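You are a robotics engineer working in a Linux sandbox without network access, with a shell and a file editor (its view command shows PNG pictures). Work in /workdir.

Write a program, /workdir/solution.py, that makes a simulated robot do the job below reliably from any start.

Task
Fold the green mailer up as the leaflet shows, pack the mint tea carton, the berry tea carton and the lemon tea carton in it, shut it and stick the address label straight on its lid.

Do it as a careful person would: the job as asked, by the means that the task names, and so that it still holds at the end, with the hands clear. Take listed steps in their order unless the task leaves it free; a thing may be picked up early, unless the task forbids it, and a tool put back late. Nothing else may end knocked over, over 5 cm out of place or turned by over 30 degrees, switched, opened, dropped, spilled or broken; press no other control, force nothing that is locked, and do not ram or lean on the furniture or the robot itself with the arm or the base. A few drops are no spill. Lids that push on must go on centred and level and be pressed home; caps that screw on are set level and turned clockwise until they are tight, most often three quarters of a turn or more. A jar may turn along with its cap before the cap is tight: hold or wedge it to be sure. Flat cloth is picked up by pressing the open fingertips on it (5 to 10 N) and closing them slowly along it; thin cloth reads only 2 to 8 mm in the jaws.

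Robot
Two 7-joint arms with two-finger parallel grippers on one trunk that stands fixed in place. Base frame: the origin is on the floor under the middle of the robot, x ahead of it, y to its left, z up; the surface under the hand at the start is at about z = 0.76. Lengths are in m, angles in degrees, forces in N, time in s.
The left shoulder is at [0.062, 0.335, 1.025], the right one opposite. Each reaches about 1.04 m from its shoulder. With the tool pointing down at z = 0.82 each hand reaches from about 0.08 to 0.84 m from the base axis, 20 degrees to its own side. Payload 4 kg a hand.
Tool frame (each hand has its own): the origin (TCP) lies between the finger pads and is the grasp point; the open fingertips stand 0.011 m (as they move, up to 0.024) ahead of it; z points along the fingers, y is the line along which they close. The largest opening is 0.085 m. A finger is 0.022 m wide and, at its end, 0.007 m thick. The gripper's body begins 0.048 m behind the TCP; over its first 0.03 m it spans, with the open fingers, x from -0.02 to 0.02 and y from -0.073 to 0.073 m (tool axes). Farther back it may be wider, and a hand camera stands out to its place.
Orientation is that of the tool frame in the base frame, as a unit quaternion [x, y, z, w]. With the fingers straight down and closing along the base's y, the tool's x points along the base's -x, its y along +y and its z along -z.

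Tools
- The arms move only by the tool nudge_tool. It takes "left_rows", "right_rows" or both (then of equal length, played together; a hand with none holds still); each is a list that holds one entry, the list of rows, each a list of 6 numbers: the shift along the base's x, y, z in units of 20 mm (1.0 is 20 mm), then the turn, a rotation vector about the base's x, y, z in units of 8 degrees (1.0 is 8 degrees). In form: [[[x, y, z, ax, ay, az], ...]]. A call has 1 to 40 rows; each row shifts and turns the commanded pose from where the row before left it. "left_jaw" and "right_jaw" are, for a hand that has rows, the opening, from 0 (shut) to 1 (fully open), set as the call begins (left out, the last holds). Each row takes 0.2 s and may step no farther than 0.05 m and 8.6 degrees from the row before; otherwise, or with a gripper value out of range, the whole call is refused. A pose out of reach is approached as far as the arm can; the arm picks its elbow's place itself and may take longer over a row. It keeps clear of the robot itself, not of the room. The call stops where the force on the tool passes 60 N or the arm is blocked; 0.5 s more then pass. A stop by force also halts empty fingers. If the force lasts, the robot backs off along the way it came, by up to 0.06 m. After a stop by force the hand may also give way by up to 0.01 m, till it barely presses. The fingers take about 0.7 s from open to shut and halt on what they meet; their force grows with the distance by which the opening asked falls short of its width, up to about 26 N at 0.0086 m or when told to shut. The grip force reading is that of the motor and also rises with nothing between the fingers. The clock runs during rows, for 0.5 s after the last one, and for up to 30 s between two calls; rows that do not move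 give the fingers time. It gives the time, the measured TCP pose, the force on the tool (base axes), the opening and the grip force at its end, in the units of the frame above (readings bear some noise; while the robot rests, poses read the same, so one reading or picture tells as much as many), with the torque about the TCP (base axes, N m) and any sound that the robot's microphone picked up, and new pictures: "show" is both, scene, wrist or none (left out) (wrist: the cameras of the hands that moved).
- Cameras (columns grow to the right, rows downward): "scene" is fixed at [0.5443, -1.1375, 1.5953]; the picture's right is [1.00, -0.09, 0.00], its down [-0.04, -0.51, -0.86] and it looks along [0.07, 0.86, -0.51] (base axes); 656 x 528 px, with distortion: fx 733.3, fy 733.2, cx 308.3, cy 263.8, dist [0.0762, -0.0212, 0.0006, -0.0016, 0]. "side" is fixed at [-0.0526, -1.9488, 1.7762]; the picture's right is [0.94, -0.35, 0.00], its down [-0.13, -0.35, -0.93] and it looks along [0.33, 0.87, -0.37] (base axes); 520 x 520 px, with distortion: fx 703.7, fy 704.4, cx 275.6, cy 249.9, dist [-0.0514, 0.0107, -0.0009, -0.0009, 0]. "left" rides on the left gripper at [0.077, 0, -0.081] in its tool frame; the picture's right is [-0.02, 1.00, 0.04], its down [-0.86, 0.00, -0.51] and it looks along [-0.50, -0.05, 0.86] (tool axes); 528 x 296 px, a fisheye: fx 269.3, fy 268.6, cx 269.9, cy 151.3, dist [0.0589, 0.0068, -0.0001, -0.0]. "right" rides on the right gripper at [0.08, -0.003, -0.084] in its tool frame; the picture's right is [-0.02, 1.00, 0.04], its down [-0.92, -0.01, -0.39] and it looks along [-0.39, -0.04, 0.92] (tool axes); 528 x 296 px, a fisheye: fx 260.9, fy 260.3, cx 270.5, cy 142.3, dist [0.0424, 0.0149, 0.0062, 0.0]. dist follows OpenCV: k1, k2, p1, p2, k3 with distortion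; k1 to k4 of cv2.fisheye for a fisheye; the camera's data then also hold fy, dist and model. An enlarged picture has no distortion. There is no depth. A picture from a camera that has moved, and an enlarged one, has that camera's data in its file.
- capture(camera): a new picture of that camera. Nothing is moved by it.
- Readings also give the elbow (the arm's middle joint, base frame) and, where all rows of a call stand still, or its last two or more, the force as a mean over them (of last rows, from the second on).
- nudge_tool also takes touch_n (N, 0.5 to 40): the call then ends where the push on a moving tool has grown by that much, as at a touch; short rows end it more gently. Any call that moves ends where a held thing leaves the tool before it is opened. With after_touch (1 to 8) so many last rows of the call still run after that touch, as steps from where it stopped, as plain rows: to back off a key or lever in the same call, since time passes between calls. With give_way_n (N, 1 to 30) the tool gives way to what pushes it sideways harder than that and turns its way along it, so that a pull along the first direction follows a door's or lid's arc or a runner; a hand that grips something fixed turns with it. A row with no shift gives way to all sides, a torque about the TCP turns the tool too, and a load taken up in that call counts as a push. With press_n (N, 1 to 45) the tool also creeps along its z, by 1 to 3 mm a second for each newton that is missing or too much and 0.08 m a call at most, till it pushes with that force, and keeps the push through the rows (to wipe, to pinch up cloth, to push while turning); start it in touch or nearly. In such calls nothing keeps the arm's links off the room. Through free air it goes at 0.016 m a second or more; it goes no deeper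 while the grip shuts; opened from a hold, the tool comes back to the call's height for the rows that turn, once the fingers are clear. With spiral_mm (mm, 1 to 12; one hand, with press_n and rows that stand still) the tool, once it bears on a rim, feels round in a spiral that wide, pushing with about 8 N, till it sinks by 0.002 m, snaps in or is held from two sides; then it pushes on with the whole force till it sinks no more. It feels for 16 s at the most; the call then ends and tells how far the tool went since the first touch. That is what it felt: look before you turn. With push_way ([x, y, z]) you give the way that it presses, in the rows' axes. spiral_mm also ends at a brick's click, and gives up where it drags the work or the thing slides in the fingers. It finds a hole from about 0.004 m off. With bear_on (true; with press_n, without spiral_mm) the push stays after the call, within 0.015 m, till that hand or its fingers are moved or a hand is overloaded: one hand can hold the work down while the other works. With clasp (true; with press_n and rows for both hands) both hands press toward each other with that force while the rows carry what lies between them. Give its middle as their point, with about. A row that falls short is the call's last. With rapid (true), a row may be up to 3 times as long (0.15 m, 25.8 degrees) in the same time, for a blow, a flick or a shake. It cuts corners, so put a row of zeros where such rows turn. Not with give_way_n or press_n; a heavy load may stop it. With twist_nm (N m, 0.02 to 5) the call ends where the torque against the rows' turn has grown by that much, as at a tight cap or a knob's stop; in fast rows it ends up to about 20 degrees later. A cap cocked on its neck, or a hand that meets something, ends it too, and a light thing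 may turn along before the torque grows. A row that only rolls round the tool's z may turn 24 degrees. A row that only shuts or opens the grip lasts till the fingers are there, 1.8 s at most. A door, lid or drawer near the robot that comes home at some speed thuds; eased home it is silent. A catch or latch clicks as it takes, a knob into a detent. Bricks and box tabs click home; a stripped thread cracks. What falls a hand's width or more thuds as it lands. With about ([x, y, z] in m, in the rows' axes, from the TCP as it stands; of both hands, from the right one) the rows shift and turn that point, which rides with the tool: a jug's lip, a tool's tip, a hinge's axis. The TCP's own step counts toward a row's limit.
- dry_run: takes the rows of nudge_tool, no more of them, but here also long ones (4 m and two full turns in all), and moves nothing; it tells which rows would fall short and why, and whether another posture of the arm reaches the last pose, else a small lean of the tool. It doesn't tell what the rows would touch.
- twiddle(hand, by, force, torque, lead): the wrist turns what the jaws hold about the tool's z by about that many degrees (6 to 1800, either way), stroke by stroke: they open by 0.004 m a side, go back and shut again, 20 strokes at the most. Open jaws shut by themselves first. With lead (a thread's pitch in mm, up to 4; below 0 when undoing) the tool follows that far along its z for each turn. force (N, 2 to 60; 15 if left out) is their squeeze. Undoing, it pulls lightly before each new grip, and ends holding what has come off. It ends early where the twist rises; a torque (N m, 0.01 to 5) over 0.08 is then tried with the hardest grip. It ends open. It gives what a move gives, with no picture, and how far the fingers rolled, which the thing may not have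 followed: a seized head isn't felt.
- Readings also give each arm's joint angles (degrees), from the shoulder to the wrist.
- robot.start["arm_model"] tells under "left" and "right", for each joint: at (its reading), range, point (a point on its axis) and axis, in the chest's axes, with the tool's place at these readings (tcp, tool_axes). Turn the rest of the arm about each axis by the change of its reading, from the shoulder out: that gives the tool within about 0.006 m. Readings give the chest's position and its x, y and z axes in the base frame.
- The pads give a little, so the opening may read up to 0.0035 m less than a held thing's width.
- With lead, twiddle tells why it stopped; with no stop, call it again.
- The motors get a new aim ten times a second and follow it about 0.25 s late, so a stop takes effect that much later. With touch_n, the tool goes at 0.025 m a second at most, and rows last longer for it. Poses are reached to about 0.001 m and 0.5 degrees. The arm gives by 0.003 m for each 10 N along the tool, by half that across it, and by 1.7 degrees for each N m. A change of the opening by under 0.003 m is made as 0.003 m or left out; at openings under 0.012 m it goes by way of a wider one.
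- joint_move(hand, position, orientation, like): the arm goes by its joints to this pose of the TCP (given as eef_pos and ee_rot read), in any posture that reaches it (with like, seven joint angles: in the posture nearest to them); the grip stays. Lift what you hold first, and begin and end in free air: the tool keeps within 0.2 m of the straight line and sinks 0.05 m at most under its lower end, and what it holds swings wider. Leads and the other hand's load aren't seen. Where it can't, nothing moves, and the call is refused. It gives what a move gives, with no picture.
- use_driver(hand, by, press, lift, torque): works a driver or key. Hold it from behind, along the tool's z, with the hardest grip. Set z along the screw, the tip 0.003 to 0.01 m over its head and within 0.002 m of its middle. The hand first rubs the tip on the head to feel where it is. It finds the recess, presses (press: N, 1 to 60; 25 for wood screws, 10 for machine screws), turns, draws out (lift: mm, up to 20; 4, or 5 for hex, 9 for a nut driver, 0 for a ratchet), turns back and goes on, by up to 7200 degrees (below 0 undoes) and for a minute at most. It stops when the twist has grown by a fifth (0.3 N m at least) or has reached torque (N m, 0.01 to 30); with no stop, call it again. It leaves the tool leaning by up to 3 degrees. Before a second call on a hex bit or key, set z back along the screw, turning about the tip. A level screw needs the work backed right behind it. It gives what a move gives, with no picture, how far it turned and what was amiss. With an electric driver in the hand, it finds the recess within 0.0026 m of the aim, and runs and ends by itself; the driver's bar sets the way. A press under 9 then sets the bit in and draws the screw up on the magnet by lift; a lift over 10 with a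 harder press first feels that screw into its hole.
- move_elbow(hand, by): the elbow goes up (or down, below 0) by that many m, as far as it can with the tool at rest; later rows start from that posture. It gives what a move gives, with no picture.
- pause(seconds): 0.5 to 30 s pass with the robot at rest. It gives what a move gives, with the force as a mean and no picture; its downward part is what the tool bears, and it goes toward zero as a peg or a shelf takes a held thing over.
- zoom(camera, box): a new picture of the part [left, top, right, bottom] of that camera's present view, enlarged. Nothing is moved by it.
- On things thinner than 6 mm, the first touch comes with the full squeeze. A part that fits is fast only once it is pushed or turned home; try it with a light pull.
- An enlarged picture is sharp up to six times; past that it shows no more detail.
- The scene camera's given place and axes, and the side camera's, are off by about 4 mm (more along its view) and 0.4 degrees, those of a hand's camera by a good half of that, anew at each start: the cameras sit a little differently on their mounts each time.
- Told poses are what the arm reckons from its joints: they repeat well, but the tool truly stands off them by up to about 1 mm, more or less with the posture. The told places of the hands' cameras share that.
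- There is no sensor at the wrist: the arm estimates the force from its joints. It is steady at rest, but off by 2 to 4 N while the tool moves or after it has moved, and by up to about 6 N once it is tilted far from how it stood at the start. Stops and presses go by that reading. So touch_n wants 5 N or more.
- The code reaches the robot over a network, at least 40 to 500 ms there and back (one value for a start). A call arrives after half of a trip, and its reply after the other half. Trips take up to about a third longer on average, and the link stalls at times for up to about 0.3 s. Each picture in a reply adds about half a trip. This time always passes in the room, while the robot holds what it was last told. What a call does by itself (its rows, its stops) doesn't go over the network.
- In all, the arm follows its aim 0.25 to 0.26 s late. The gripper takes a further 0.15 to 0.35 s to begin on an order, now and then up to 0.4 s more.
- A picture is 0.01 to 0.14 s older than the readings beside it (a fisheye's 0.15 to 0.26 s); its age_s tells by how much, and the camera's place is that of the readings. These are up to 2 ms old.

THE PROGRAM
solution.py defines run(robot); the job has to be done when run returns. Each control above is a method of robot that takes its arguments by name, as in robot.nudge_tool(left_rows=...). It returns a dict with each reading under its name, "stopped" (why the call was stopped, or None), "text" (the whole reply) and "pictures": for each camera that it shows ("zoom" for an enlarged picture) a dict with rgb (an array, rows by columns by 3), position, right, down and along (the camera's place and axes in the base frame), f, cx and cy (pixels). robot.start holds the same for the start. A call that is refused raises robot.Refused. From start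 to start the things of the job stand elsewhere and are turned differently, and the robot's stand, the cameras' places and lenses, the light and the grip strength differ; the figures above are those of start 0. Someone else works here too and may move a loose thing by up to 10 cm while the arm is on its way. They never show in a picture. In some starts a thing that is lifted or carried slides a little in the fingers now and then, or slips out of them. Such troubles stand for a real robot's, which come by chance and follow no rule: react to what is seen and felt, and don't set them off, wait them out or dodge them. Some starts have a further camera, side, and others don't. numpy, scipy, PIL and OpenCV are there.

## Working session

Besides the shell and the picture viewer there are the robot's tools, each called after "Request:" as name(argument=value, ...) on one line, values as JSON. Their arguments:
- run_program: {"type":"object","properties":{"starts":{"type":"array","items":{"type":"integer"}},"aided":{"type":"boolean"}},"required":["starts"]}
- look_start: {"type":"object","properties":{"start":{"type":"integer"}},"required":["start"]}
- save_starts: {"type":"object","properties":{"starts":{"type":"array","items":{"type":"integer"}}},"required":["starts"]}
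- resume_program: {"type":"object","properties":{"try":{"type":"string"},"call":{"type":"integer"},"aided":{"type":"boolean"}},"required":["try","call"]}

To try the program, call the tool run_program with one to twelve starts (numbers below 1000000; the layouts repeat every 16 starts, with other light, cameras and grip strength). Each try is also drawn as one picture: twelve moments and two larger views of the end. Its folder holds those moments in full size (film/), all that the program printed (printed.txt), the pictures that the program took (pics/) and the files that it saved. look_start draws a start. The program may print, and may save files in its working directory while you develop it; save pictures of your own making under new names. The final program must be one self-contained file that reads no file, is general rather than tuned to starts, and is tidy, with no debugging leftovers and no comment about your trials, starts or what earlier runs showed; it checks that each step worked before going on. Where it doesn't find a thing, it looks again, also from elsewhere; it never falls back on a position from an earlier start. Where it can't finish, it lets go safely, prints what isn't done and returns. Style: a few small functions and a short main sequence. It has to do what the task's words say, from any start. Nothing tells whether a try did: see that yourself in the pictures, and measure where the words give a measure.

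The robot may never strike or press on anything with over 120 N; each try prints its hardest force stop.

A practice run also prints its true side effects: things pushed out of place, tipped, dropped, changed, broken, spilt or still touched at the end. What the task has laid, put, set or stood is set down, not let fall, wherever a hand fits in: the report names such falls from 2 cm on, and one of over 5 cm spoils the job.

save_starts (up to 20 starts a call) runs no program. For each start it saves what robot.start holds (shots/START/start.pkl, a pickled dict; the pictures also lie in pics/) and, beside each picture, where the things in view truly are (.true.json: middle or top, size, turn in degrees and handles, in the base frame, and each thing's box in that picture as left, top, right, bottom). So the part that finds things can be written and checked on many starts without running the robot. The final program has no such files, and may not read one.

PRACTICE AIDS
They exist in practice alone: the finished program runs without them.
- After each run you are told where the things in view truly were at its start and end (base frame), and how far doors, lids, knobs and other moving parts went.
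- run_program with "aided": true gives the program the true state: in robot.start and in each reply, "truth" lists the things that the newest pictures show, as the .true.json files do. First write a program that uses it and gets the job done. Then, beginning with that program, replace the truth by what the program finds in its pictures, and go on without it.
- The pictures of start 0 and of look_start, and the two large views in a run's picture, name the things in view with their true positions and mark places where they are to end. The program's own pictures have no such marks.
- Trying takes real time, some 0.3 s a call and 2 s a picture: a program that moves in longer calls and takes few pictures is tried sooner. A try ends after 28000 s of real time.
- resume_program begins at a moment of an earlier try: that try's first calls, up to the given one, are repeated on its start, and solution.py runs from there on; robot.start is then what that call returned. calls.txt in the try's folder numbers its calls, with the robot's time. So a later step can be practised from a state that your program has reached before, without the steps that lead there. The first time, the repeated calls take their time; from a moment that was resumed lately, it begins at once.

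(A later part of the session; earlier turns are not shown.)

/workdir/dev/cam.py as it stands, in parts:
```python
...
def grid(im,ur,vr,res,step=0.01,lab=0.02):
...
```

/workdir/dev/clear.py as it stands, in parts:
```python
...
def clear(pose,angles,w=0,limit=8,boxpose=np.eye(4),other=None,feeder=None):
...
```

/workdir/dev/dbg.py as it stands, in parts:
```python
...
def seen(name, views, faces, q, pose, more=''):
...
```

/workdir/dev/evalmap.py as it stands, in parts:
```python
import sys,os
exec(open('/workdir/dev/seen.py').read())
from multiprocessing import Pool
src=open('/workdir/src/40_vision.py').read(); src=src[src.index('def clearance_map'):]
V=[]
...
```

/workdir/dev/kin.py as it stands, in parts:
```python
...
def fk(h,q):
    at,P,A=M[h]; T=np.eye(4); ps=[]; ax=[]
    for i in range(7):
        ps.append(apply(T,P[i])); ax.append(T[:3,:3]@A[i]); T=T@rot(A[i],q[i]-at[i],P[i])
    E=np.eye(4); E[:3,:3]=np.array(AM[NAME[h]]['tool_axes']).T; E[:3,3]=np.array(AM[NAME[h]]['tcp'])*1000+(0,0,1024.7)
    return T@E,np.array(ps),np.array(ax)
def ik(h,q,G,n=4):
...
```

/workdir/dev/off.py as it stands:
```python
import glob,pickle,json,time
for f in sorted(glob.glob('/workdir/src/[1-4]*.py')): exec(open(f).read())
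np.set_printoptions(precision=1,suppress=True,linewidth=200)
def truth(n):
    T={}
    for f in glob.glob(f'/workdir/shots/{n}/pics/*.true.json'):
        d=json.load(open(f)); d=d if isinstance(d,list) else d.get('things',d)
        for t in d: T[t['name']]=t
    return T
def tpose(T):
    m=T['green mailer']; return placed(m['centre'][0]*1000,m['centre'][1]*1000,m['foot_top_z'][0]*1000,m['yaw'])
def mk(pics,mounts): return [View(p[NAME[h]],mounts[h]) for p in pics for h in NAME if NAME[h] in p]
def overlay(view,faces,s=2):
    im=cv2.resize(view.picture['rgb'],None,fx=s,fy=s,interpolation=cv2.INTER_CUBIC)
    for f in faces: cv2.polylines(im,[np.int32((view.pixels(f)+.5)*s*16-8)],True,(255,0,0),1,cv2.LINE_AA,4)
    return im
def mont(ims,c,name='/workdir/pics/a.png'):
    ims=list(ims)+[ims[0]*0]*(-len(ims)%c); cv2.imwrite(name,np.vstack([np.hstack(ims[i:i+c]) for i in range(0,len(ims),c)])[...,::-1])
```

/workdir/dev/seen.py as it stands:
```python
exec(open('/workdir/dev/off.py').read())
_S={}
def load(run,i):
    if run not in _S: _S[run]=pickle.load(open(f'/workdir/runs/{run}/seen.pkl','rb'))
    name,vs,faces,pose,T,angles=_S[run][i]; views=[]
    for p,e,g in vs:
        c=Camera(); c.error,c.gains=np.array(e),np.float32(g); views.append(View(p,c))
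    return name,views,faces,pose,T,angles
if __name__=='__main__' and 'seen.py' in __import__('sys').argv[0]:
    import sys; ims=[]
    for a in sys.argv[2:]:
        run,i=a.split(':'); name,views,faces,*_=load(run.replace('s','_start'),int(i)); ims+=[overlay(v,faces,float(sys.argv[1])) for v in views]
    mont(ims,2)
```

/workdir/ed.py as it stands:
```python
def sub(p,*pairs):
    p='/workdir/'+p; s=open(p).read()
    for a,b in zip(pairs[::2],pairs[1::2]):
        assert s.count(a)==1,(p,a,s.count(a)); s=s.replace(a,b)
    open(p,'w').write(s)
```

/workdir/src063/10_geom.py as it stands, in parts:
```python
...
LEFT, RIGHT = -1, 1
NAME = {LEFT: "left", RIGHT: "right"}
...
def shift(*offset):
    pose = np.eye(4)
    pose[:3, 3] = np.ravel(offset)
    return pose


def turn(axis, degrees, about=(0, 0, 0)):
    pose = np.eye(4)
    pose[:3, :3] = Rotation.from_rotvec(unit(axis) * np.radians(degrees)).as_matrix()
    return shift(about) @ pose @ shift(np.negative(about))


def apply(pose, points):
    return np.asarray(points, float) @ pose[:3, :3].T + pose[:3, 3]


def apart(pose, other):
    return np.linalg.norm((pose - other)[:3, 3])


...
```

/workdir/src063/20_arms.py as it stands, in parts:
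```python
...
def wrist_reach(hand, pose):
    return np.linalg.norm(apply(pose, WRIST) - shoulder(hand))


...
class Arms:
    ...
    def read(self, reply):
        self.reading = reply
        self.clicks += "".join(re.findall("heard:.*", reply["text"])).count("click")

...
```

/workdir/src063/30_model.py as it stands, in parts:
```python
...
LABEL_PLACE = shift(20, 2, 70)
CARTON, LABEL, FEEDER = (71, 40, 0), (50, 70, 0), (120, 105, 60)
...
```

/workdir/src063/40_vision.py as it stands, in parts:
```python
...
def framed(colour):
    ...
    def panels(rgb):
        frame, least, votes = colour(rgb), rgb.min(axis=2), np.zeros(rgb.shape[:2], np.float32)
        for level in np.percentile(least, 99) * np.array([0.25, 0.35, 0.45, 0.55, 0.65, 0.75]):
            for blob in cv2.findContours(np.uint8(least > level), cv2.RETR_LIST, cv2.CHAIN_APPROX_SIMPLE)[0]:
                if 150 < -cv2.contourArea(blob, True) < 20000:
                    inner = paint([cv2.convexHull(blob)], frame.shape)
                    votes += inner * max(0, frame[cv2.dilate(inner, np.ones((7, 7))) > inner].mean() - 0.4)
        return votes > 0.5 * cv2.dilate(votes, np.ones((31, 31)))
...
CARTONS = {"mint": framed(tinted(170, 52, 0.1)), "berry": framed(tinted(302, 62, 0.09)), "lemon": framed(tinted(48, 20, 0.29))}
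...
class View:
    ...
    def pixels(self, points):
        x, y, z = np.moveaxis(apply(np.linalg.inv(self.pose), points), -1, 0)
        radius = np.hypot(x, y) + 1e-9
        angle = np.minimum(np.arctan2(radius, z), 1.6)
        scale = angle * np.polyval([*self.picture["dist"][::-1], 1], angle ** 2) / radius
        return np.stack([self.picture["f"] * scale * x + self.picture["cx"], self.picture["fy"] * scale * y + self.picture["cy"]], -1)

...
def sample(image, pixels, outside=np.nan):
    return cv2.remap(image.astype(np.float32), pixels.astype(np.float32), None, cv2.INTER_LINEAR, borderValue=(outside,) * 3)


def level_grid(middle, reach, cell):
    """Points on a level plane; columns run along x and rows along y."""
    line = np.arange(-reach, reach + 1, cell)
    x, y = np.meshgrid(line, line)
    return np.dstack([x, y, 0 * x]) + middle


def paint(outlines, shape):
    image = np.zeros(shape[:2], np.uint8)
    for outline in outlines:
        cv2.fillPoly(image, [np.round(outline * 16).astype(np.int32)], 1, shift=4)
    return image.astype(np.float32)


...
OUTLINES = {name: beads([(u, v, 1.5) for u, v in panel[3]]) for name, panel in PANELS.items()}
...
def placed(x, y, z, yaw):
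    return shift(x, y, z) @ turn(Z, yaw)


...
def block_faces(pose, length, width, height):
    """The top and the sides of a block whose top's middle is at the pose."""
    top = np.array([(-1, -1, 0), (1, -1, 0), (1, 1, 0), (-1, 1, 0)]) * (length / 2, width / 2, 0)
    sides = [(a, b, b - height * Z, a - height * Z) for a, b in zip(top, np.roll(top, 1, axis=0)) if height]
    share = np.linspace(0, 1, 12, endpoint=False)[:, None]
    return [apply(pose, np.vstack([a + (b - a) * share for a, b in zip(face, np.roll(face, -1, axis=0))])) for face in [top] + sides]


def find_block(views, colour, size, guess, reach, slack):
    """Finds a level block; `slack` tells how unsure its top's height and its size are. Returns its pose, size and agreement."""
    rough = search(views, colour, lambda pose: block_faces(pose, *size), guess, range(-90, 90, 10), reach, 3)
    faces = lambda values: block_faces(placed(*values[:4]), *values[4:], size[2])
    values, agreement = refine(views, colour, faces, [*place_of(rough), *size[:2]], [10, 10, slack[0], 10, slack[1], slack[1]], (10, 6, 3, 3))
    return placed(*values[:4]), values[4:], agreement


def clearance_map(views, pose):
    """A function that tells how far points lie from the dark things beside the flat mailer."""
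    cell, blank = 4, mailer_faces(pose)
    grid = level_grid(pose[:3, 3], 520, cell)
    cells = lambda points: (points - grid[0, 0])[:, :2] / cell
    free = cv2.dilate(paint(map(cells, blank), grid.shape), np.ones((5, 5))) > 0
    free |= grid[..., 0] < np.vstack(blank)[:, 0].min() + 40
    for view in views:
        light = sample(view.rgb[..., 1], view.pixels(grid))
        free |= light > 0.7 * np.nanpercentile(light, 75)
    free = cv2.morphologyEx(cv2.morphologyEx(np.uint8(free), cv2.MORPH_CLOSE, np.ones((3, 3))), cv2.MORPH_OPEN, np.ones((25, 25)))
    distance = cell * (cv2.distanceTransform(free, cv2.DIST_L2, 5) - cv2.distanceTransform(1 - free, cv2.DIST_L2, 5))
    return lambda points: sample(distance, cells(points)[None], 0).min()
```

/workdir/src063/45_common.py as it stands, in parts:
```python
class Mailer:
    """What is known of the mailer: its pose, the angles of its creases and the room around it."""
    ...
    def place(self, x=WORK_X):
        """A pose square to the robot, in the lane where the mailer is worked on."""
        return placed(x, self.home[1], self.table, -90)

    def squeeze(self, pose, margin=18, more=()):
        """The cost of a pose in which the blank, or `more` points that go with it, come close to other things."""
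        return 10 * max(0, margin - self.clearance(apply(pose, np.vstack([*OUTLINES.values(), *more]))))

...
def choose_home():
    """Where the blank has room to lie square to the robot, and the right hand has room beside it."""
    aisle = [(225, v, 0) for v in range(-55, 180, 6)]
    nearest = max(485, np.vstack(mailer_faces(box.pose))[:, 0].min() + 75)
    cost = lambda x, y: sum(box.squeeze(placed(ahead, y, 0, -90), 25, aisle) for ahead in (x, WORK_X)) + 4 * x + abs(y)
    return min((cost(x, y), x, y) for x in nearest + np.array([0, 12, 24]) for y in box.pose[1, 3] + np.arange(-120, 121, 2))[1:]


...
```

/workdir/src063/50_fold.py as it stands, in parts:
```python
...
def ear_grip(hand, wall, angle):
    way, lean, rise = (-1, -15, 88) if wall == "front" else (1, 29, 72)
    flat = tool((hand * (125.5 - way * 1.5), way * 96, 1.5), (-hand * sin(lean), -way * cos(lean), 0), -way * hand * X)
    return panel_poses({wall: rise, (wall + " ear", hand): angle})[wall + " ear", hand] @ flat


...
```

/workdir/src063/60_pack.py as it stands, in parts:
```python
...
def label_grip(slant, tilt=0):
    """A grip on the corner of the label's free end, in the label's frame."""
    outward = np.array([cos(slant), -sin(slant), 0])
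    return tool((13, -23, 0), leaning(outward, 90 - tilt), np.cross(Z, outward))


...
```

```bash
cd /workdir && python3 - <<'E'
import pickle,numpy as np
for r in ('053_start22','056_start22','057_start22'):
    S=pickle.load(open(f'runs/{r}/seen.pkl','rb')); last=None
    for i,(name,vs,faces,pose,T,angles) in enumerate(S):
        b=T.get('tea carton board')
        if b:
            now=(np.round(np.multiply(b['centre'][:2],1000)).tolist(),b['yaw'])
            if now!=last: print(r,i,name,now); last=now
E
grep -n "see " runs/057_start22/log.txt | cut -c1-100 | head -32
```

```text
053_start22 0 mailer ([578.0, 234.0], 7.0)
053_start22 22 mint tea carton ([553.0, 259.0], -6.0)
056_start22 0 mailer ([578.0, 234.0], 7.0)
057_start22 0 mailer ([578.0, 234.0], 7.0)
057_start22 21 mint tea carton ([557.0, 252.0], -4.0)
1:#10 [0] see mailer q=1.00 [ 580.1 -111.3  761.9 -134.3] err [-1.2  0.3 -1.1 -0.3] tilt 0 
4:#16 [1] see mailer q=0.99 [ 580.  -111.5  763.  -134.4] err [-1.   0.4 -0.  -0.4] tilt 0  | 
6:#23 [2] see mailer q=0.99 [ 509.7 -121.2  763.  -100.8] err [ 0.1  0.7 -0.   0.2] tilt 0  | 
8:#31 [3] see mailer q=0.99 [ 498.5 -121.6  763.   -93.7] err [-0.4  0.5 -0.   0.3] tilt 0  | 
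13:#53 [4] see mailer q=0.95 [ 498.3 -122.   763.2  -93.7] err [-0.   0.3  0.2  0.3] tilt 0 F=85 | F
14:#53 [5] see mailer q=0.95 [ 498.3 -122.   763.2  -93.7] err [-0.   0.3  0.2  0.3] tilt 0 F=85 | F
15:#53 [6] see mailer q=0.76 [ 498.4 -122.   763.2  -93.7] err [-0.   0.4  0.2  0.3] tilt 0 F=0 | F=
22:#75 [7] see mailer q=0.88 [ 522.1 -123.7  763.2  -89.9] err [-0.3  1.1  0.2  0.1] tilt 0 F=84 B=7
23:#75 [8] see mailer q=0.88 [ 522.1 -123.7  763.2  -89.9] err [-0.3  1.1  0.2  0.1] tilt 0 F=84 B=7
24:#75 [9] see mailer q=0.45 [ 522.1 -121.2  763.2  -89.9] err [-2.8  1.1  0.2  0.1] tilt 0 F=84 B=-
30:#103 [10] see mailer q=0.90 [ 520.  -122.4  763.2  -89.9] err [-0.6  1.   0.2  0.1] tilt 0 F=85 B
36:#130 [11] see mailer q=0.91 [ 520.5 -122.6  763.2  -90. ] err [-0.4  0.5  0.2  0. ] tilt 0 F=85 B
41:#148 [12] see mailer q=0.82 [ 520.6 -122.   763.2  -90. ] err [0.  0.6 0.2 0. ] tilt 0 F=85 B=70 
42:#148 [13] see mailer q=0.81 [ 520.6 -122.1  763.2  -90. ] err [0.1 0.6 0.2 0. ] tilt 0 F=85 B=70 
43:#148 [14] see mailer q=0.80 [ 520.6 -122.1  763.2  -90. ] err [0.1 0.6 0.2 0. ] tilt 0 F=85 B=70 
48:#166 [15] see mailer q=0.86 [ 520.8 -122.4  763.2  -89.8] err [0.4 0.8 0.2 0.2] tilt 0 F=85 B=69 
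49:#166 [16] see mailer q=0.85 [ 520.8 -122.4  763.2  -89.8] err [0.4 0.8 0.2 0.2] tilt 0 F=85 B=69 
50:#166 [17] see mailer q=0.73 [ 520.3 -122.   763.2  -89.9] err [0.  0.3 0.2 0.1] tilt 0 F=85 B=69 
60:#199 [18] see mailer q=0.86 [ 518.6 -118.8  763.2  -90.3] err [-0.2  0.6  0.2 -0.3] tilt 0 lid=-3
68:#225 [19] see mailer q=0.84 [ 518.9 -118.9  763.2  -89.8] err [-0.1  0.9  0.2  0.2] tilt 0 lid=-2
69:#229 [20] see mailer q=0.87 [ 518.8 -118.8  763.2  -89.8] err [-0.2  0.8  0.2  0.2] tilt 0 lid=-2
70:#232 [21] see mint te q=1.00 [-377.8   29.2   25.1   83.4] err [ 0.7 -0.8  1.3  0.6] tilt 0 size 
71:#235 [22] see mint te q=0.98 [-378.1   29.6   25.1   83.3] err [ 1.  -0.4  1.3  0.6] tilt 0 size 
74:#242 [23] see mailer q=0.83 [ 518.8 -121.   763.2  -89.6] err [2.  0.8 0.2 0.4] tilt 0 lid=-28 | 
77:#251 [24] see mint te q=0.71 [  0.1   4.7  20.2 -93.6] err [-0.6 -0.9  1.4 -4.2] tilt 0 size 82x4
78:#254 [25] see berry t q=1.00 [-463.3   38.8   25.   -91.3] err [-0.4  1.5  1.2  0.1] tilt 0 size 
79:#257 [26] see berry t q=1.00 [-464.6   39.2   25.   -91.4] err [-0.7  0.2  1.2  0.1] tilt 0 size 
82:#264 [27] see mailer q=0.82 [ 518.8 -121.   763.2  -89.6] err [2.  0.8 0.2 0.4] tilt 0 lid=-28 | 
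85:#273 [28] see berry t q=0.69 [ -0.8   4.9  37.1 -95.1] err [-0.3 -0.2  2.3 -5.7] tilt 0 size 82x4
86:#276 [29] see lemon t q=0.88 [-297.    35.1   25.5  -71.1] err [ 2.3  0.   1.7 -0.7] tilt 0 size 
87:#279 [30] see lemon t q=1.00 [-297.1   38.    25.5  -70.8] err [-0.5  0.9  1.7 -0.5] tilt 0 size 
90:#286 [31] see mailer q=0.85 [ 518.8 -121.   763.2  -89.6] err [2.  0.8 0.2 0.4] tilt 0 lid=-28 | 
```

```bash
cd /workdir && cat > dev/boardwatch.py <<'E'
import sys
exec(open('/workdir/dev/seen.py').read())
run=sys.argv[1].replace('s','_start'); T=truth(int(run[9:])%16); t=T['tea carton board']; ims=[]
for i in map(int,sys.argv[2:]):
    name,views,faces,pose,*_=load(run,i); v=views[0]
    c=np.array([t['centre'][0]*1000,t['centre'][1]*1000-40,pose[2,3]+8]); grid=level_grid(c,150,1.5)
    im=np.uint8(np.clip(np.nan_to_num(sample(v.rgb,v.pixels(grid))),0,255)).copy()
    r=block_faces(placed(t['centre'][0]*1000,t['centre'][1]*1000,0,t['yaw']),t['size'][0]*1000,t['size'][1]*1000,0)[0]
    cv2.polylines(im,[np.int32((r-grid[0,0])[:,:2]/1.5)],True,(255,0,0),1); cv2.putText(im,str(i),(5,20),0,0.7,(0,0,255),2); ims.append(im)
mont(ims,5)
E
python3 dev/boardwatch.py 057s22 0 1 2 3 4 7 10 11 12 15
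```

```text
(no output)
```

View /workdir/pics/a.png

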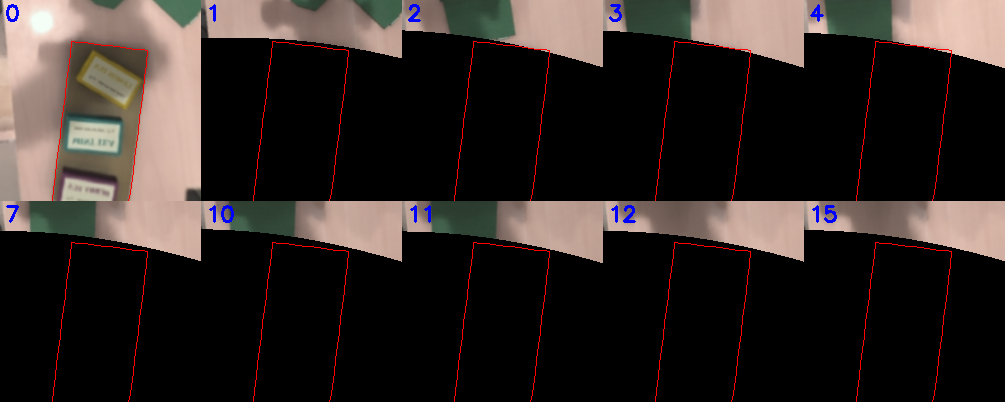

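```bash
cd /workdir && sed -i 's/v=views\[0\]/v=views[1 if i else 0]/' dev/boardwatch.py && python3 dev/boardwatch.py 057s22 0 1 2 3 4 7 10 11 12 15
```

```text
(no output)
```

View /workdir/pics/a.png

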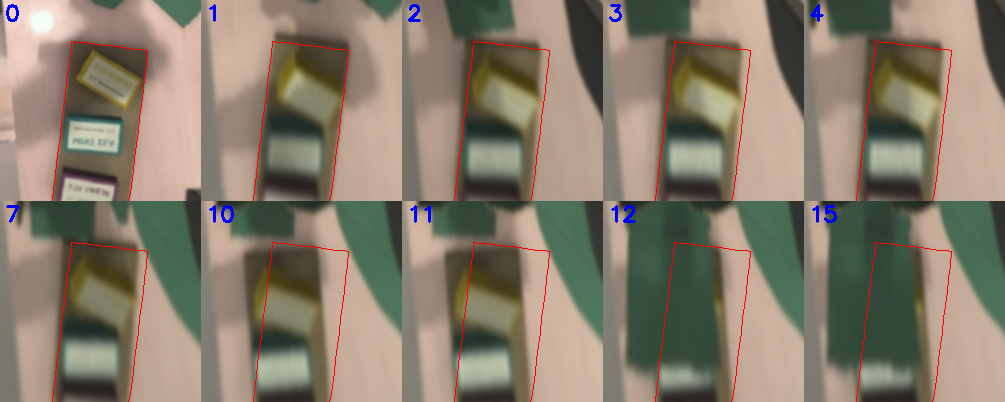

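```bash
cd /workdir && python3 - <<'E'
from ed import sub
sub('src/40_vision.py',
"    free = cv2.morph","""    for colour in CARTONS.values():
        carton, _, agreement = find_block(views[::2], colour, CARTON, shift(pose[:3, 3] + (0, 330, 24)), 180, (2, 3))
        free &= agreement * paint(map(cells, block_faces(carton, 100, 70, 0)), grid.shape) < 0.5
    free = cv2.morph""",
"how far points lie from the dark things beside the flat mailer","how far points lie from the cartons and the dark things beside the flat mailer",
"np.array([0.25, 0.35, 0.45, 0.55, 0.65, 0.75])","np.arange(0.2, 0.96, 0.075)")
E
cat > dev/evalears.py <<'E'
import sys,os
exec(open('/workdir/dev/seen.py').read()); exec(open('/workdir/src/50_fold.py').read())
from multiprocessing import Pool
def sd(P,half,pts):
    d=np.abs(apply(np.linalg.inv(P),pts)[:,:2])-half; return (np.linalg.norm(np.maximum(d,0),axis=1)+np.minimum(d.max(1),0)).min()
def job(run):
    global box
    name,views,faces,pose,*_=load(run,0); _S.clear(); lay=int(run[9:])%16; T=truth(lay); P=lambda t:placed(t['centre'][0]*1000,t['centre'][1]*1000,0,t['yaw']); out=''
    if 'tea carton board' not in T: return lay,run,''
    B=T['tea carton board']; pts=np.vstack(list(OUTLINES.values()))
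    box=Mailer(); box.pose,box.clearance=pose,clearance_map(views,pose); box.home=choose_home()
    for hand in NAME:
        stretch = lambda pose: max(0, wrist_reach(hand, pose @ ear_grip(hand, "back", 153)) - 712)
        places = [shift(x, y, 0) @ box.place() for x in range(-70, 1, 10) for y in range(-30, 31, 5)]
        for mid in (0,1):
            p=min(places, key=lambda pose: stretch(pose) + max(box.squeeze(pose, 8),mid*box.squeeze((pose+box.place())/2, 8)) + np.linalg.norm(pose - box.place()) / 10)
            q=np.vstack([apply(k,pts) for k in np.linspace(box.place(),p,7)])
            if apart(p,box.place()) or stretch(p): out+=f" | {NAME[hand]}{mid} {(p-box.place())[:2,3]} str {stretch(p):.0f} board {sd(P(B),np.multiply(B['size'][:2],500),q):.0f} feeder {sd(P(T['address label'])@shift(0,55,0),(60,52),q):.0f}"
    return lay,run,out
runs=[os.path.basename(d) for d in sorted(glob.glob('/workdir/runs/0[5-9]*_start*')) if os.path.basename(d)[:3] in ('054','057','062','063') and os.path.exists(d+'/seen.pkl')]
for r in sorted(Pool(2).map(job,runs)):
    if r[2]: print(*r)
E
python3 dev/evalears.py 2>&1 | grep -v Warn
```

```text
0 057_start32  | right0 [-10. -10.] str 0 board 55 feeder 15 | right1 [-10. -10.] str 0 board 55 feeder 15
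0 063_start9072  | right0 [-10. -10.] str 0 board 55 feeder 15 | right1 [-10. -10.] str 0 board 55 feeder 15
1 062_start1025  | left0 [-20.  10.] str 0 board 7 feeder 73 | left1 [-20.  10.] str 0 board 7 feeder 73
2 054_start18  | right0 [-50. -25.] str 0 board 9 feeder 18 | right1 [-50. -25.] str 0 board 9 feeder 18
2 057_start18  | right0 [-50. -25.] str 0 board 11 feeder 17 | right1 [-50. -25.] str 0 board 11 feeder 17
2 063_start9090  | right0 [-50. -25.] str 0 board 12 feeder 15 | right1 [-50. -25.] str 0 board 12 feeder 15
3 054_start19  | right0 [ 0. -5.] str 0 board 80 feeder 20 | right1 [ 0. -5.] str 0 board 80 feeder 20
5 054_start21  | right0 [ 0. -5.] str 0 board 22 feeder 22 | right1 [ 0. -5.] str 0 board 22 feeder 22
5 062_start4021  | right0 [ 0. -5.] str 0 board 22 feeder 22 | right1 [ 0. -5.] str 0 board 22 feeder 22
5 063_start9013  | right0 [ 0. -5.] str 0 board 22 feeder 22 | right1 [ 0. -5.] str 0 board 22 feeder 22
6 057_start22  | left0 [-60.  25.] str 0 board -7 feeder 28 | left1 [-70.  15.] str 0 board -4 feeder 28 | right0 [ 0. -5.] str 0 board 1 feeder 24 | right1 [  0. -10.] str 0 board 1 feeder 19
6 063_start9046  | left0 [-60.  25.] str 0 board -6 feeder 27 | left1 [-60.  25.] str 0 board -6 feeder 27 | right0 [ 0. -5.] str 0 board 2 feeder 22 | right1 [  0. -10.] str 0 board 2 feeder 18
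8 054_start24  | right0 [-10.  -5.] str 0 board 43 feeder 24 | right1 [-10.  -5.] str 0 board 43 feeder 24
8 062_start5016  | right0 [-10.  -5.] str 0 board 43 feeder 25 | right1 [-10.  -5.] str 0 board 43 feeder 25
8 063_start9064  | right0 [ 0. -5.] str 0 board 51 feeder 16 | right1 [ 0. -5.] str 0 board 51 feeder 16
11 054_start27  | right0 [-10. -10.] str 0 board 74 feeder 17 | right1 [-10. -10.] str 0 board 74 feeder 17
11 062_start7019  | right0 [-10.  -5.] str 0 board 77 feeder 20 | right1 [-10.  -5.] str 0 board 77 feeder 20
14 054_start30  | right0 [-10. -10.] str 0 board 41 feeder 10 | right1 [-10. -10.] str 0 board 41 feeder 10
14 057_start30  | right0 [-10. -15.] str 0 board 42 feeder 8 | right1 [-10. -15.] str 0 board 42 feeder 8
```

```bash
cd /workdir && for s in 9005 9064 9117 9028; do echo $s; n=$(grep ' laid ' runs/063_start$s/log.txt | tail -1 | cut -d' ' -f1 | tr -d '#'); awk -v n=$n '($1>=n-12 && $1<=n+6)' runs/063_start$s/joints.txt | sed 's/\[[^]]*\] //' | awk '{k=$4$5$6$7$8$9$10; if(k!=l)print; l=k}' ; tail -5 runs/063_start$s/joints.txt | sed 's/\[[^]]*\] //'; grep '   !' runs/063_start$s/log.txt | tail -2 | cut -c1-330; done; cat dev/kin.py
```

```text
9005
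362 nudge_tool 905 [-66, 79, -35, 69, -23, 91, 45, 480, -479, 831, -1, 0, 2]
363 nudge_tool 907 [-65, 78, -37, 78, -23, 82, 45, 483, -433, 831, 1, 0, 0]
364 nudge_tool 909 [-65, 78, -37, 78, -24, 82, 45, 484, -433, 834, 0, 1, 5]
365 nudge_tool 911 [-67, 76, -36, 78, -22, 85, 46, 464, -450, 838, 0, 2, 2]
366 nudge_tool 914 [-67, 77, -36, 78, -22, 85, 46, 464, -450, 838, -1, 0, 1]
369 nudge_tool 920 [-26, 105, -84, 136, -8, -74, 35, 539, -40, 860, -1, 0, 0]
370 nudge_tool 923 [-26, 105, -84, 136, -9, -74, 35, 539, -40, 860, -1, 1, 2]
373 nudge_tool 926 [-25, 107, -82, 136, -4, -77, 34, 538, -41, 849, 0, 0, 3]
377 nudge_tool 936 [-27, 108, -81, 141, -4, -80, 35, 519, -58, 852, -1, 1, 1]
378 nudge_tool 937 [-28, 112, -85, 145, -5, -84, 40, 503, -71, 860, 0, -1, 1]
408 nudge_tool 976 [-28, 112, -85, 145, -5, -84, 40, 503, -71, 859, 0, 2, 1]
409 nudge_tool 977 [-28, 112, -85, 145, -5, -84, 40, 503, -71, 859, 0, 2, 1]
410 nudge_tool 978 [-27, 109, -85, 145, -6, -84, 38, 505, -71, 868, 0, 0, 2]
411 nudge_tool 980 [-27, 109, -85, 145, -6, -84, 38, 505, -71, 868, 0, 0, 2]
412 nudge_tool 980 [-27, 105, -85, 145, -8, -83, 34, 507, -70, 879, 0, 0, 2]
   ! 410 nudge_tool ['right hand out of reach, approached as far as the arm can: row 1 (row 1: joint 4 at its end (1 is at the shoulder); short by 0.018 m and 0.0 degrees)']
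   ! 412 nudge_tool ['right hand out of reach, approached as far as the arm can: row 1 (row 1: joint 4 at its end (1 is at the shoulder); short by 0.013 m and 0.0 degrees)']
9064
538 nudge_tool 1160 [-77, 69, -30, 114, -39, 59, 68, 399, -370, 842, -1, 4, 2]
539 nudge_tool 1162 [-73, 70, -33, 117, -43, 53, 70, 416, -329, 842, -3, 2, 2]
541 nudge_tool 1166 [-76, 68, -32, 120, -42, 53, 71, 391, -335, 849, -1, 5, -1]
545 nudge_tool 1175 [-15, 59, -40, 133, -158, 54, 142, 538, -41, 870, -2, 4, 0]
549 nudge_tool 1180 [-15, 60, -39, 132, -156, 53, 142, 539, -42, 861, -1, 2, 0]
553 nudge_tool 1191 [-19, 60, -39, 136, -154, 54, 142, 525, -63, 864, -2, 1, 2]
554 nudge_tool 1192 [-23, 58, -39, 140, -151, 54, 143, 507, -85, 875, 1, 1, 2]
584 nudge_tool 1229 [-23, 58, -39, 140, -151, 54, 142, 507, -84, 875, 0, 2, 2]
585 nudge_tool 1237 [-40, 38, -71, 104, -161, -36, -148, 536, -139, 991, -2, 4, 1]
586 nudge_tool 1239 [-33, 33, -58, 98, -174, -43, -176, 541, -146, 993, -1, 2, 2]
587 nudge_tool 1240 [-33, 33, -59, 98, -174, -43, -176, 541, -146, 993, -1, 2, 1]
588 nudge_tool 1241 [-33, 33, -59, 98, -174, -43, -176, 541, -146, 993, -1, 2, 2]
   ! 206 nudge_tool ['heard: click, click']
   ! 586 nudge_tool ['right hand out of reach, approached as far as the arm can: row 6 (row 6: joint 5, 7 at its end (1 is at the shoulder); short by 0.001 m and 7.0 degree']
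9117
362 nudge_tool 942 [-66, 80, -35, 69, -22, 91, 45, 479, -478, 831, 1, 0, 3]
363 nudge_tool 944 [-65, 78, -37, 77, -23, 83, 45, 483, -434, 832, 1, -1, 4]
365 nudge_tool 948 [-68, 76, -36, 78, -22, 84, 46, 463, -450, 839, 0, 0, 4]
369 nudge_tool 958 [-26, 103, -82, 136, -8, -73, 33, 540, -40, 860, 1, 1, 3]
373 nudge_tool 963 [-27, 105, -81, 136, -6, -72, 34, 541, -42, 851, 1, 0, 1]
375 nudge_tool 969 [-27, 105, -82, 136, -6, -72, 33, 541, -42, 851, 0, 1, 1]
377 nudge_tool 974 [-29, 104, -80, 140, -6, -74, 33, 522, -59, 852, 0, 1, 2]
378 nudge_tool 975 [-31, 104, -81, 145, -7, -77, 34, 501, -78, 863, 0, 1, 1]
379 nudge_tool 976 [-31, 104, -81, 145, -7, -78, 34, 501, -77, 862, 0, 1, 2]
407 nudge_tool 1016 [-31, 104, -81, 145, -7, -77, 33, 501, -77, 862, 1, 0, 2]
408 nudge_tool 1017 [-31, 104, -81, 145, -7, -77, 33, 501, -77, 862, 1, 0, 2]
409 nudge_tool 1019 [-31, 106, -85, 145, -10, -78, 37, 502, -77, 871, 1, 1, 2]
410 nudge_tool 1020 [-31, 106, -85, 145, -10, -78, 37, 502, -77, 871, 1, 1, 2]
411 nudge_tool 1021 [-30, 101, -85, 145, -12, -78, 33, 504, -76, 882, 0, 2, 1]
   ! 409 nudge_tool ['right hand out of reach, approached as far as the arm can: row 1 (row 1: joint 4 at its end (1 is at the shoulder); short by 0.018 m and 0.0 degrees)']
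   ! 411 nudge_tool ['right hand out of reach, approached as far as the arm can: row 1 (row 1: joint 4 at its end (1 is at the shoulder); short by 0.012 m and 0.0 degrees)']
9028
353 nudge_tool 965 [-78, 72, -36, 98, -31, 68, 54, 438, -438, 846, -2, -1, -1]
354 nudge_tool 968 [-76, 72, -38, 103, -34, 61, 55, 453, -396, 848, -2, 0, 1]
356 nudge_tool 972 [-79, 70, -37, 106, -33, 62, 56, 429, -404, 855, -2, 0, -1]
360 nudge_tool 982 [-32, 107, -95, 133, -27, -61, 50, 542, -44, 877, -2, 1, -1]
361 nudge_tool 985 [-33, 107, -95, 132, -27, -61, 50, 543, -44, 876, -2, 0, -1]
362 pause 986 [-32, 107, -95, 132, -27, -61, 50, 543, -44, 876, -2, 0, -1]
364 nudge_tool 988 [-31, 107, -91, 133, -20, -63, 46, 542, -42, 865, -2, 0, 0]
367 nudge_tool 996 [-32, 107, -91, 133, -20, -63, 46, 542, -42, 865, -2, 0, 0]
368 nudge_tool 999 [-34, 107, -90, 137, -20, -64, 45, 527, -61, 867, -2, -1, -1]
369 nudge_tool 1000 [-38, 106, -91, 142, -22, -65, 45, 507, -81, 878, -2, 0, -2]
370 nudge_tool 1002 [-38, 106, -91, 141, -22, -65, 45, 508, -81, 878, -2, 1, -1]
399 nudge_tool 1046 [-38, 106, -91, 142, -22, -65, 44, 507, -81, 878, -3, 1, 1]
400 nudge_tool 1051 [-29, 67, -104, 78, -122, -90, 33, 559, -172, 1005, -1, 2, -2]
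401 joint_move 1061 [-11, 32, -28, 79, -6, 68, -100, 559, -172, 1005, -1, 0, -1]
402 pause 1062 [-11, 32, -28, 79, -6, 68, -100, 559, -172, 1005, -1, 0, -1]
405 pause 1065 [-11, 32, -28, 79, -6, 68, -100, 559, -172, 1005, -1, 0, -1]
   ! 180 nudge_tool ['heard: click, click']
   ! 204 nudge_tool ['heard: click, click']
exec(open('/workdir/dev/fake.py').read())
import pickle
AM=pickle.load(open('/workdir/shots/0/start.pkl','rb'))['arm_model']
JR=np.array(AM['left']['range'])
def rot(ax,d,p):
    K=np.array([[0,-ax[2],ax[1]],[ax[2],0,-ax[0]],[-ax[1],ax[0],0]]); R=np.eye(3)+sin(d)*K+(1-cos(d))*K@K
    T=np.eye(4); T[:3,:3]=R; T[:3,3]=p-R@p; return T
M={h:(np.array(AM[NAME[h]]['at']),np.array(AM[NAME[h]]['point'])*1000+(0,0,1024.7),np.array([unit(a) for a in AM[NAME[h]]['axis']])) for h in NAME}
def fk(h,q):
    at,P,A=M[h]; T=np.eye(4); ps=[]; ax=[]
    for i in range(7):
        ps.append(apply(T,P[i])); ax.append(T[:3,:3]@A[i]); T=T@rot(A[i],q[i]-at[i],P[i])
    E=np.eye(4); E[:3,:3]=np.array(AM[NAME[h]]['tool_axes']).T; E[:3,3]=np.array(AM[NAME[h]]['tcp'])*1000+(0,0,1024.7)
    return T@E,np.array(ps),np.array(ax)
def ik(h,q,G,n=4):
    for _ in range(n):
        T,ps,ax=fk(h,q); J=np.vstack([np.cross(ax,(T[:3,3]-ps)/1000).T,ax.T])
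        e=np.r_[(G-T)[:3,3]/1000,Rotation.from_matrix(G[:3,:3]@T[:3,:3].T).as_rotvec()]
        if np.linalg.norm(e)<3e-4: break
        free=np.ones(7)
        for _ in range(3):
            d=np.degrees((J*free).T@np.linalg.solve((J*free)@J.T+1e-4*np.eye(6),e)); bad=(q+d<JR[:,0]-1e-6)|(q+d>JR[:,1]+1e-6)
            if not (bad&(free>0)).any(): break
            free[bad]=0
        q=q+d
    return q
def canon(h,G,j3=0):
    az=bearing(apply(G,(0,0,-309))-shoulder(h)); like=np.array([h*az+0.55*j3,25,j3,80,0,75,h*wrap(bearing(G[:,0])-az)]); q=like
    for _ in range(20): q=ik(h,q+0.3*(like-q),G,8)
    return q
KREC=[]
class KinArms(FakeArms):
    def __init__(s):
        super().__init__(); s.q={}; s.aim={h:tool((500,-h*165,975),leaning(-h*Y,20),-h*Y) for h in NAME}
        for h in NAME: s.settle(h)
    def settle(s,h,swivel=None): s.setq(h,canon(h,s.aim[h],SWIVEL if swivel is None else swivel))
    def setq(s,h,q): s.q[h]=q; s.reading[NAME[h]+'_joint angles']=q
    route=Arms.route; travel=Arms.travel
    def move_both(s,paths,stride=30,**k):
        if k.get('jaw') is not None: JAW.update(dict.fromkeys(paths,k['jaw']))
        f=sys._getframe(1); names=[]
        while f and len(names)<8: names.append(f.f_code.co_name); f=f.f_back
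        step=next((n for n in names if n not in('move','go','both','travel','take','rise','press','<lambda>','grip','pinch')),'?')
        for st in s.track(paths,30):
            for h in paths: s.setq(h,ik(h,s.q[h],st[h]))
            KREC.append((step+('*' if 'travel' in names else ''),list(paths),dict(s.q),dict(JAW),box.pose,dict(box.angles)))
        s.aim=dict(s.aim); s.aim.update({h:p[-1] for h,p in paths.items() if len(p)})
        return k.get("touch_n",99)<10
def chain(h,q):
    T,ps,_=fk(h,q); return np.vstack([np.linspace(ps[1],ps[3],12),np.linspace(ps[3],ps[5],10),np.linspace(ps[5],apply(T,(0,0,-150)),6)])
SWIVEL=0
def ksim(x,y,fn,full=False):
    global arms,box
    KREC.clear(); box=Mailer(); box.pose=placed(x,y,760,-90); box.home=(x,y); box.clearance=lambda p:18-abs(p[:,1].mean()-y); arms=KinArms(); fn()
    segs=[]
    for step,hs,q,*_ in KREC:
        if not segs or segs[-1][0]!=(step,hs): segs.append([(step,hs),[]])
        segs[-1][1].append(q)
    for (step,hs),qs in segs:
        out=''
        for h in hs:
            Q=np.array([q[h] for q in qs]); m=np.minimum(Q-JR[:,0],JR[:,1]-Q)
            out+=''.join(f' {NAME[h][0]}j{i+1}={Q[m[:,i].argmin(),i]:.0f}' for i in range(7) if m[:,i].min()<(8 if i!=3 else 5))
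            if full or Q[:,2].max()>60 or Q[:,2].min()<-110: out+=f' {NAME[h][0]}j3={Q[:,2].min():.0f}..{Q[:,2].max():.0f}'
            if full: out+=f' {Q[-1]}'
        C=[(chain(LEFT,q[LEFT]),chain(RIGHT,q[RIGHT])) for q in qs[::2]+qs[-1:]]
        d=min(np.linalg.norm(a[:,None]-b,axis=2).min() for a,b in C)
        if d<150: out+=f' gap={d:.0f}'
        if out: print('  ',step,out)
```

```bash
cd /workdir && for d in runs/063_* runs/062_*; do n=$(grep ' laid ' $d/log.txt | tail -1 | cut -d' ' -f1 | tr -d '#'); [ -n "$n" ] && echo $d $(( ${d#*start} % 16 )) $(awk -v n=$n '($1==n)' $d/joints.txt | sed 's/\[[^]]*\] //'); done; cat > /tmp/t.py <<'E'
exec(open('/workdir/dev/kin.py').read())
for slant in (0,10,20,30,37,45):
    G=placed(575,0,760,-90)@shift(0,0,12)@LABEL_PLACE@turn(-Y,24+slant/9,(-25,0,0))@label_grip(slant)
    for like in ([0,30,-30,130,-120,60,90],[0,30,-30,130,50,-60,-60]):
        like=np.array(like,float); q=like.copy()
        for _ in range(30): q=ik(RIGHT,q+0.3*(like-q),G,8)
        T,ps,_=fk(RIGHT,q); print(slant,q.round(),'elbow',ps[3].round(),'err',round(apart(T,G),1))
E
python3 /tmp/t.py
```

```text
runs/063_start9005 13 373 nudge_tool 926 [-25, 107, -82, 136, -4, -77, 34, 538, -41, 849, 0, 0, 3]
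runs/063_start9013 5 376 nudge_tool 933 [-34, 75, -61, 97, -16, 30, 18, 554, -49, 865, -2, -1, -1]
runs/063_start9028 4 364 nudge_tool 988 [-31, 107, -91, 133, -20, -63, 46, 542, -42, 865, -2, 0, 0]
runs/063_start9046 6 398 nudge_tool 1136 [-33, 101, -86, 132, -20, -55, 40, 538, -39, 860, -1, -2, -1]
runs/063_start9064 8 549 nudge_tool 1180 [-15, 60, -39, 132, -156, 53, 142, 539, -42, 861, -1, 2, 0]
runs/063_start9072 0 367 nudge_tool 930 [-33, 76, -61, 96, -17, 30, 19, 553, -49, 857, 0, -2, 1]
runs/063_start9090 2 387 nudge_tool 946 [-38, 81, -70, 118, -19, -11, 26, 544, -46, 858, -1, -1, -1]
runs/063_start9117 13 373 nudge_tool 963 [-27, 105, -81, 136, -6, -72, 34, 541, -42, 851, 1, 0, 1]
runs/062_start1025 1 381 nudge_tool 953 [-23, 64, -38, 96, -52, 43, 47, 556, -52, 857, -1, 2, -2]
runs/062_start2019 3 378 nudge_tool 1017 [-34, 74, -61, 101, -21, 23, 24, 552, -49, 860, 2, 2, 5]
runs/062_start3028 4 365 nudge_tool 935 [-33, 109, -93, 132, -24, -60, 51, 543, -44, 865, -2, -3, 0]
runs/062_start5016 8 390 nudge_tool 961 [-34, 108, -91, 132, -23, -58, 50, 537, -41, 861, 1, -2, 3]
runs/062_start6026 10 383 nudge_tool 968 [-34, 75, -61, 97, -18, 29, 20, 556, -49, 862, -3, -2, 3]
runs/062_start7019 11 371 nudge_tool 947 [-16, 54, -29, 120, -114, 41, 102, 545, -47, 859, 0, -1, 2]
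0 [ -6.  55.  -8.  97. -73.  64.  58.] elbow [ 402. -369. 1266.] err 0.0
0 [  -5.   55.   -7.   96.  106.  -65. -122.] elbow [ 402. -367. 1267.] err 0.0
10 [ -8.  52. -12. 108. -87.  54.  72.] elbow [ 385. -380. 1287.] err 0.2
10 [  -9.   52.  -13.  108.   93.  -53. -108.] elbow [ 385. -386. 1286.] err 0.2
20 [  -7.   50.  -14.  119. -108.   51.   91.] elbow [ 376. -377. 1298.] err 0.1
20 [-11.  51. -20. 119.  72. -47. -87.] elbow [ 377. -399. 1292.] err 0.0
30 [  -2.   49.  -12.  128. -131.   57.  109.] elbow [ 377. -344. 1301.] err 0.1
30 [ -7.  51. -20. 128.  47. -53. -67.] elbow [ 381. -375. 1294.] err 0.1
37 [   4.   50.  -11.  134. -146.   66.  117.] elbow [ 382. -311. 1295.] err 0.1
37 [ -1.  52. -19. 133.  32. -62. -57.] elbow [ 388. -344. 1287.] err 0.1
45 [  12.   53.  -11.  138. -162.   77.  124.] elbow [ 389. -267. 1280.] err 0.0
45 [  6.  54. -19. 138.  17. -75. -49.] elbow [ 400. -303. 1271.] err 0.1
```

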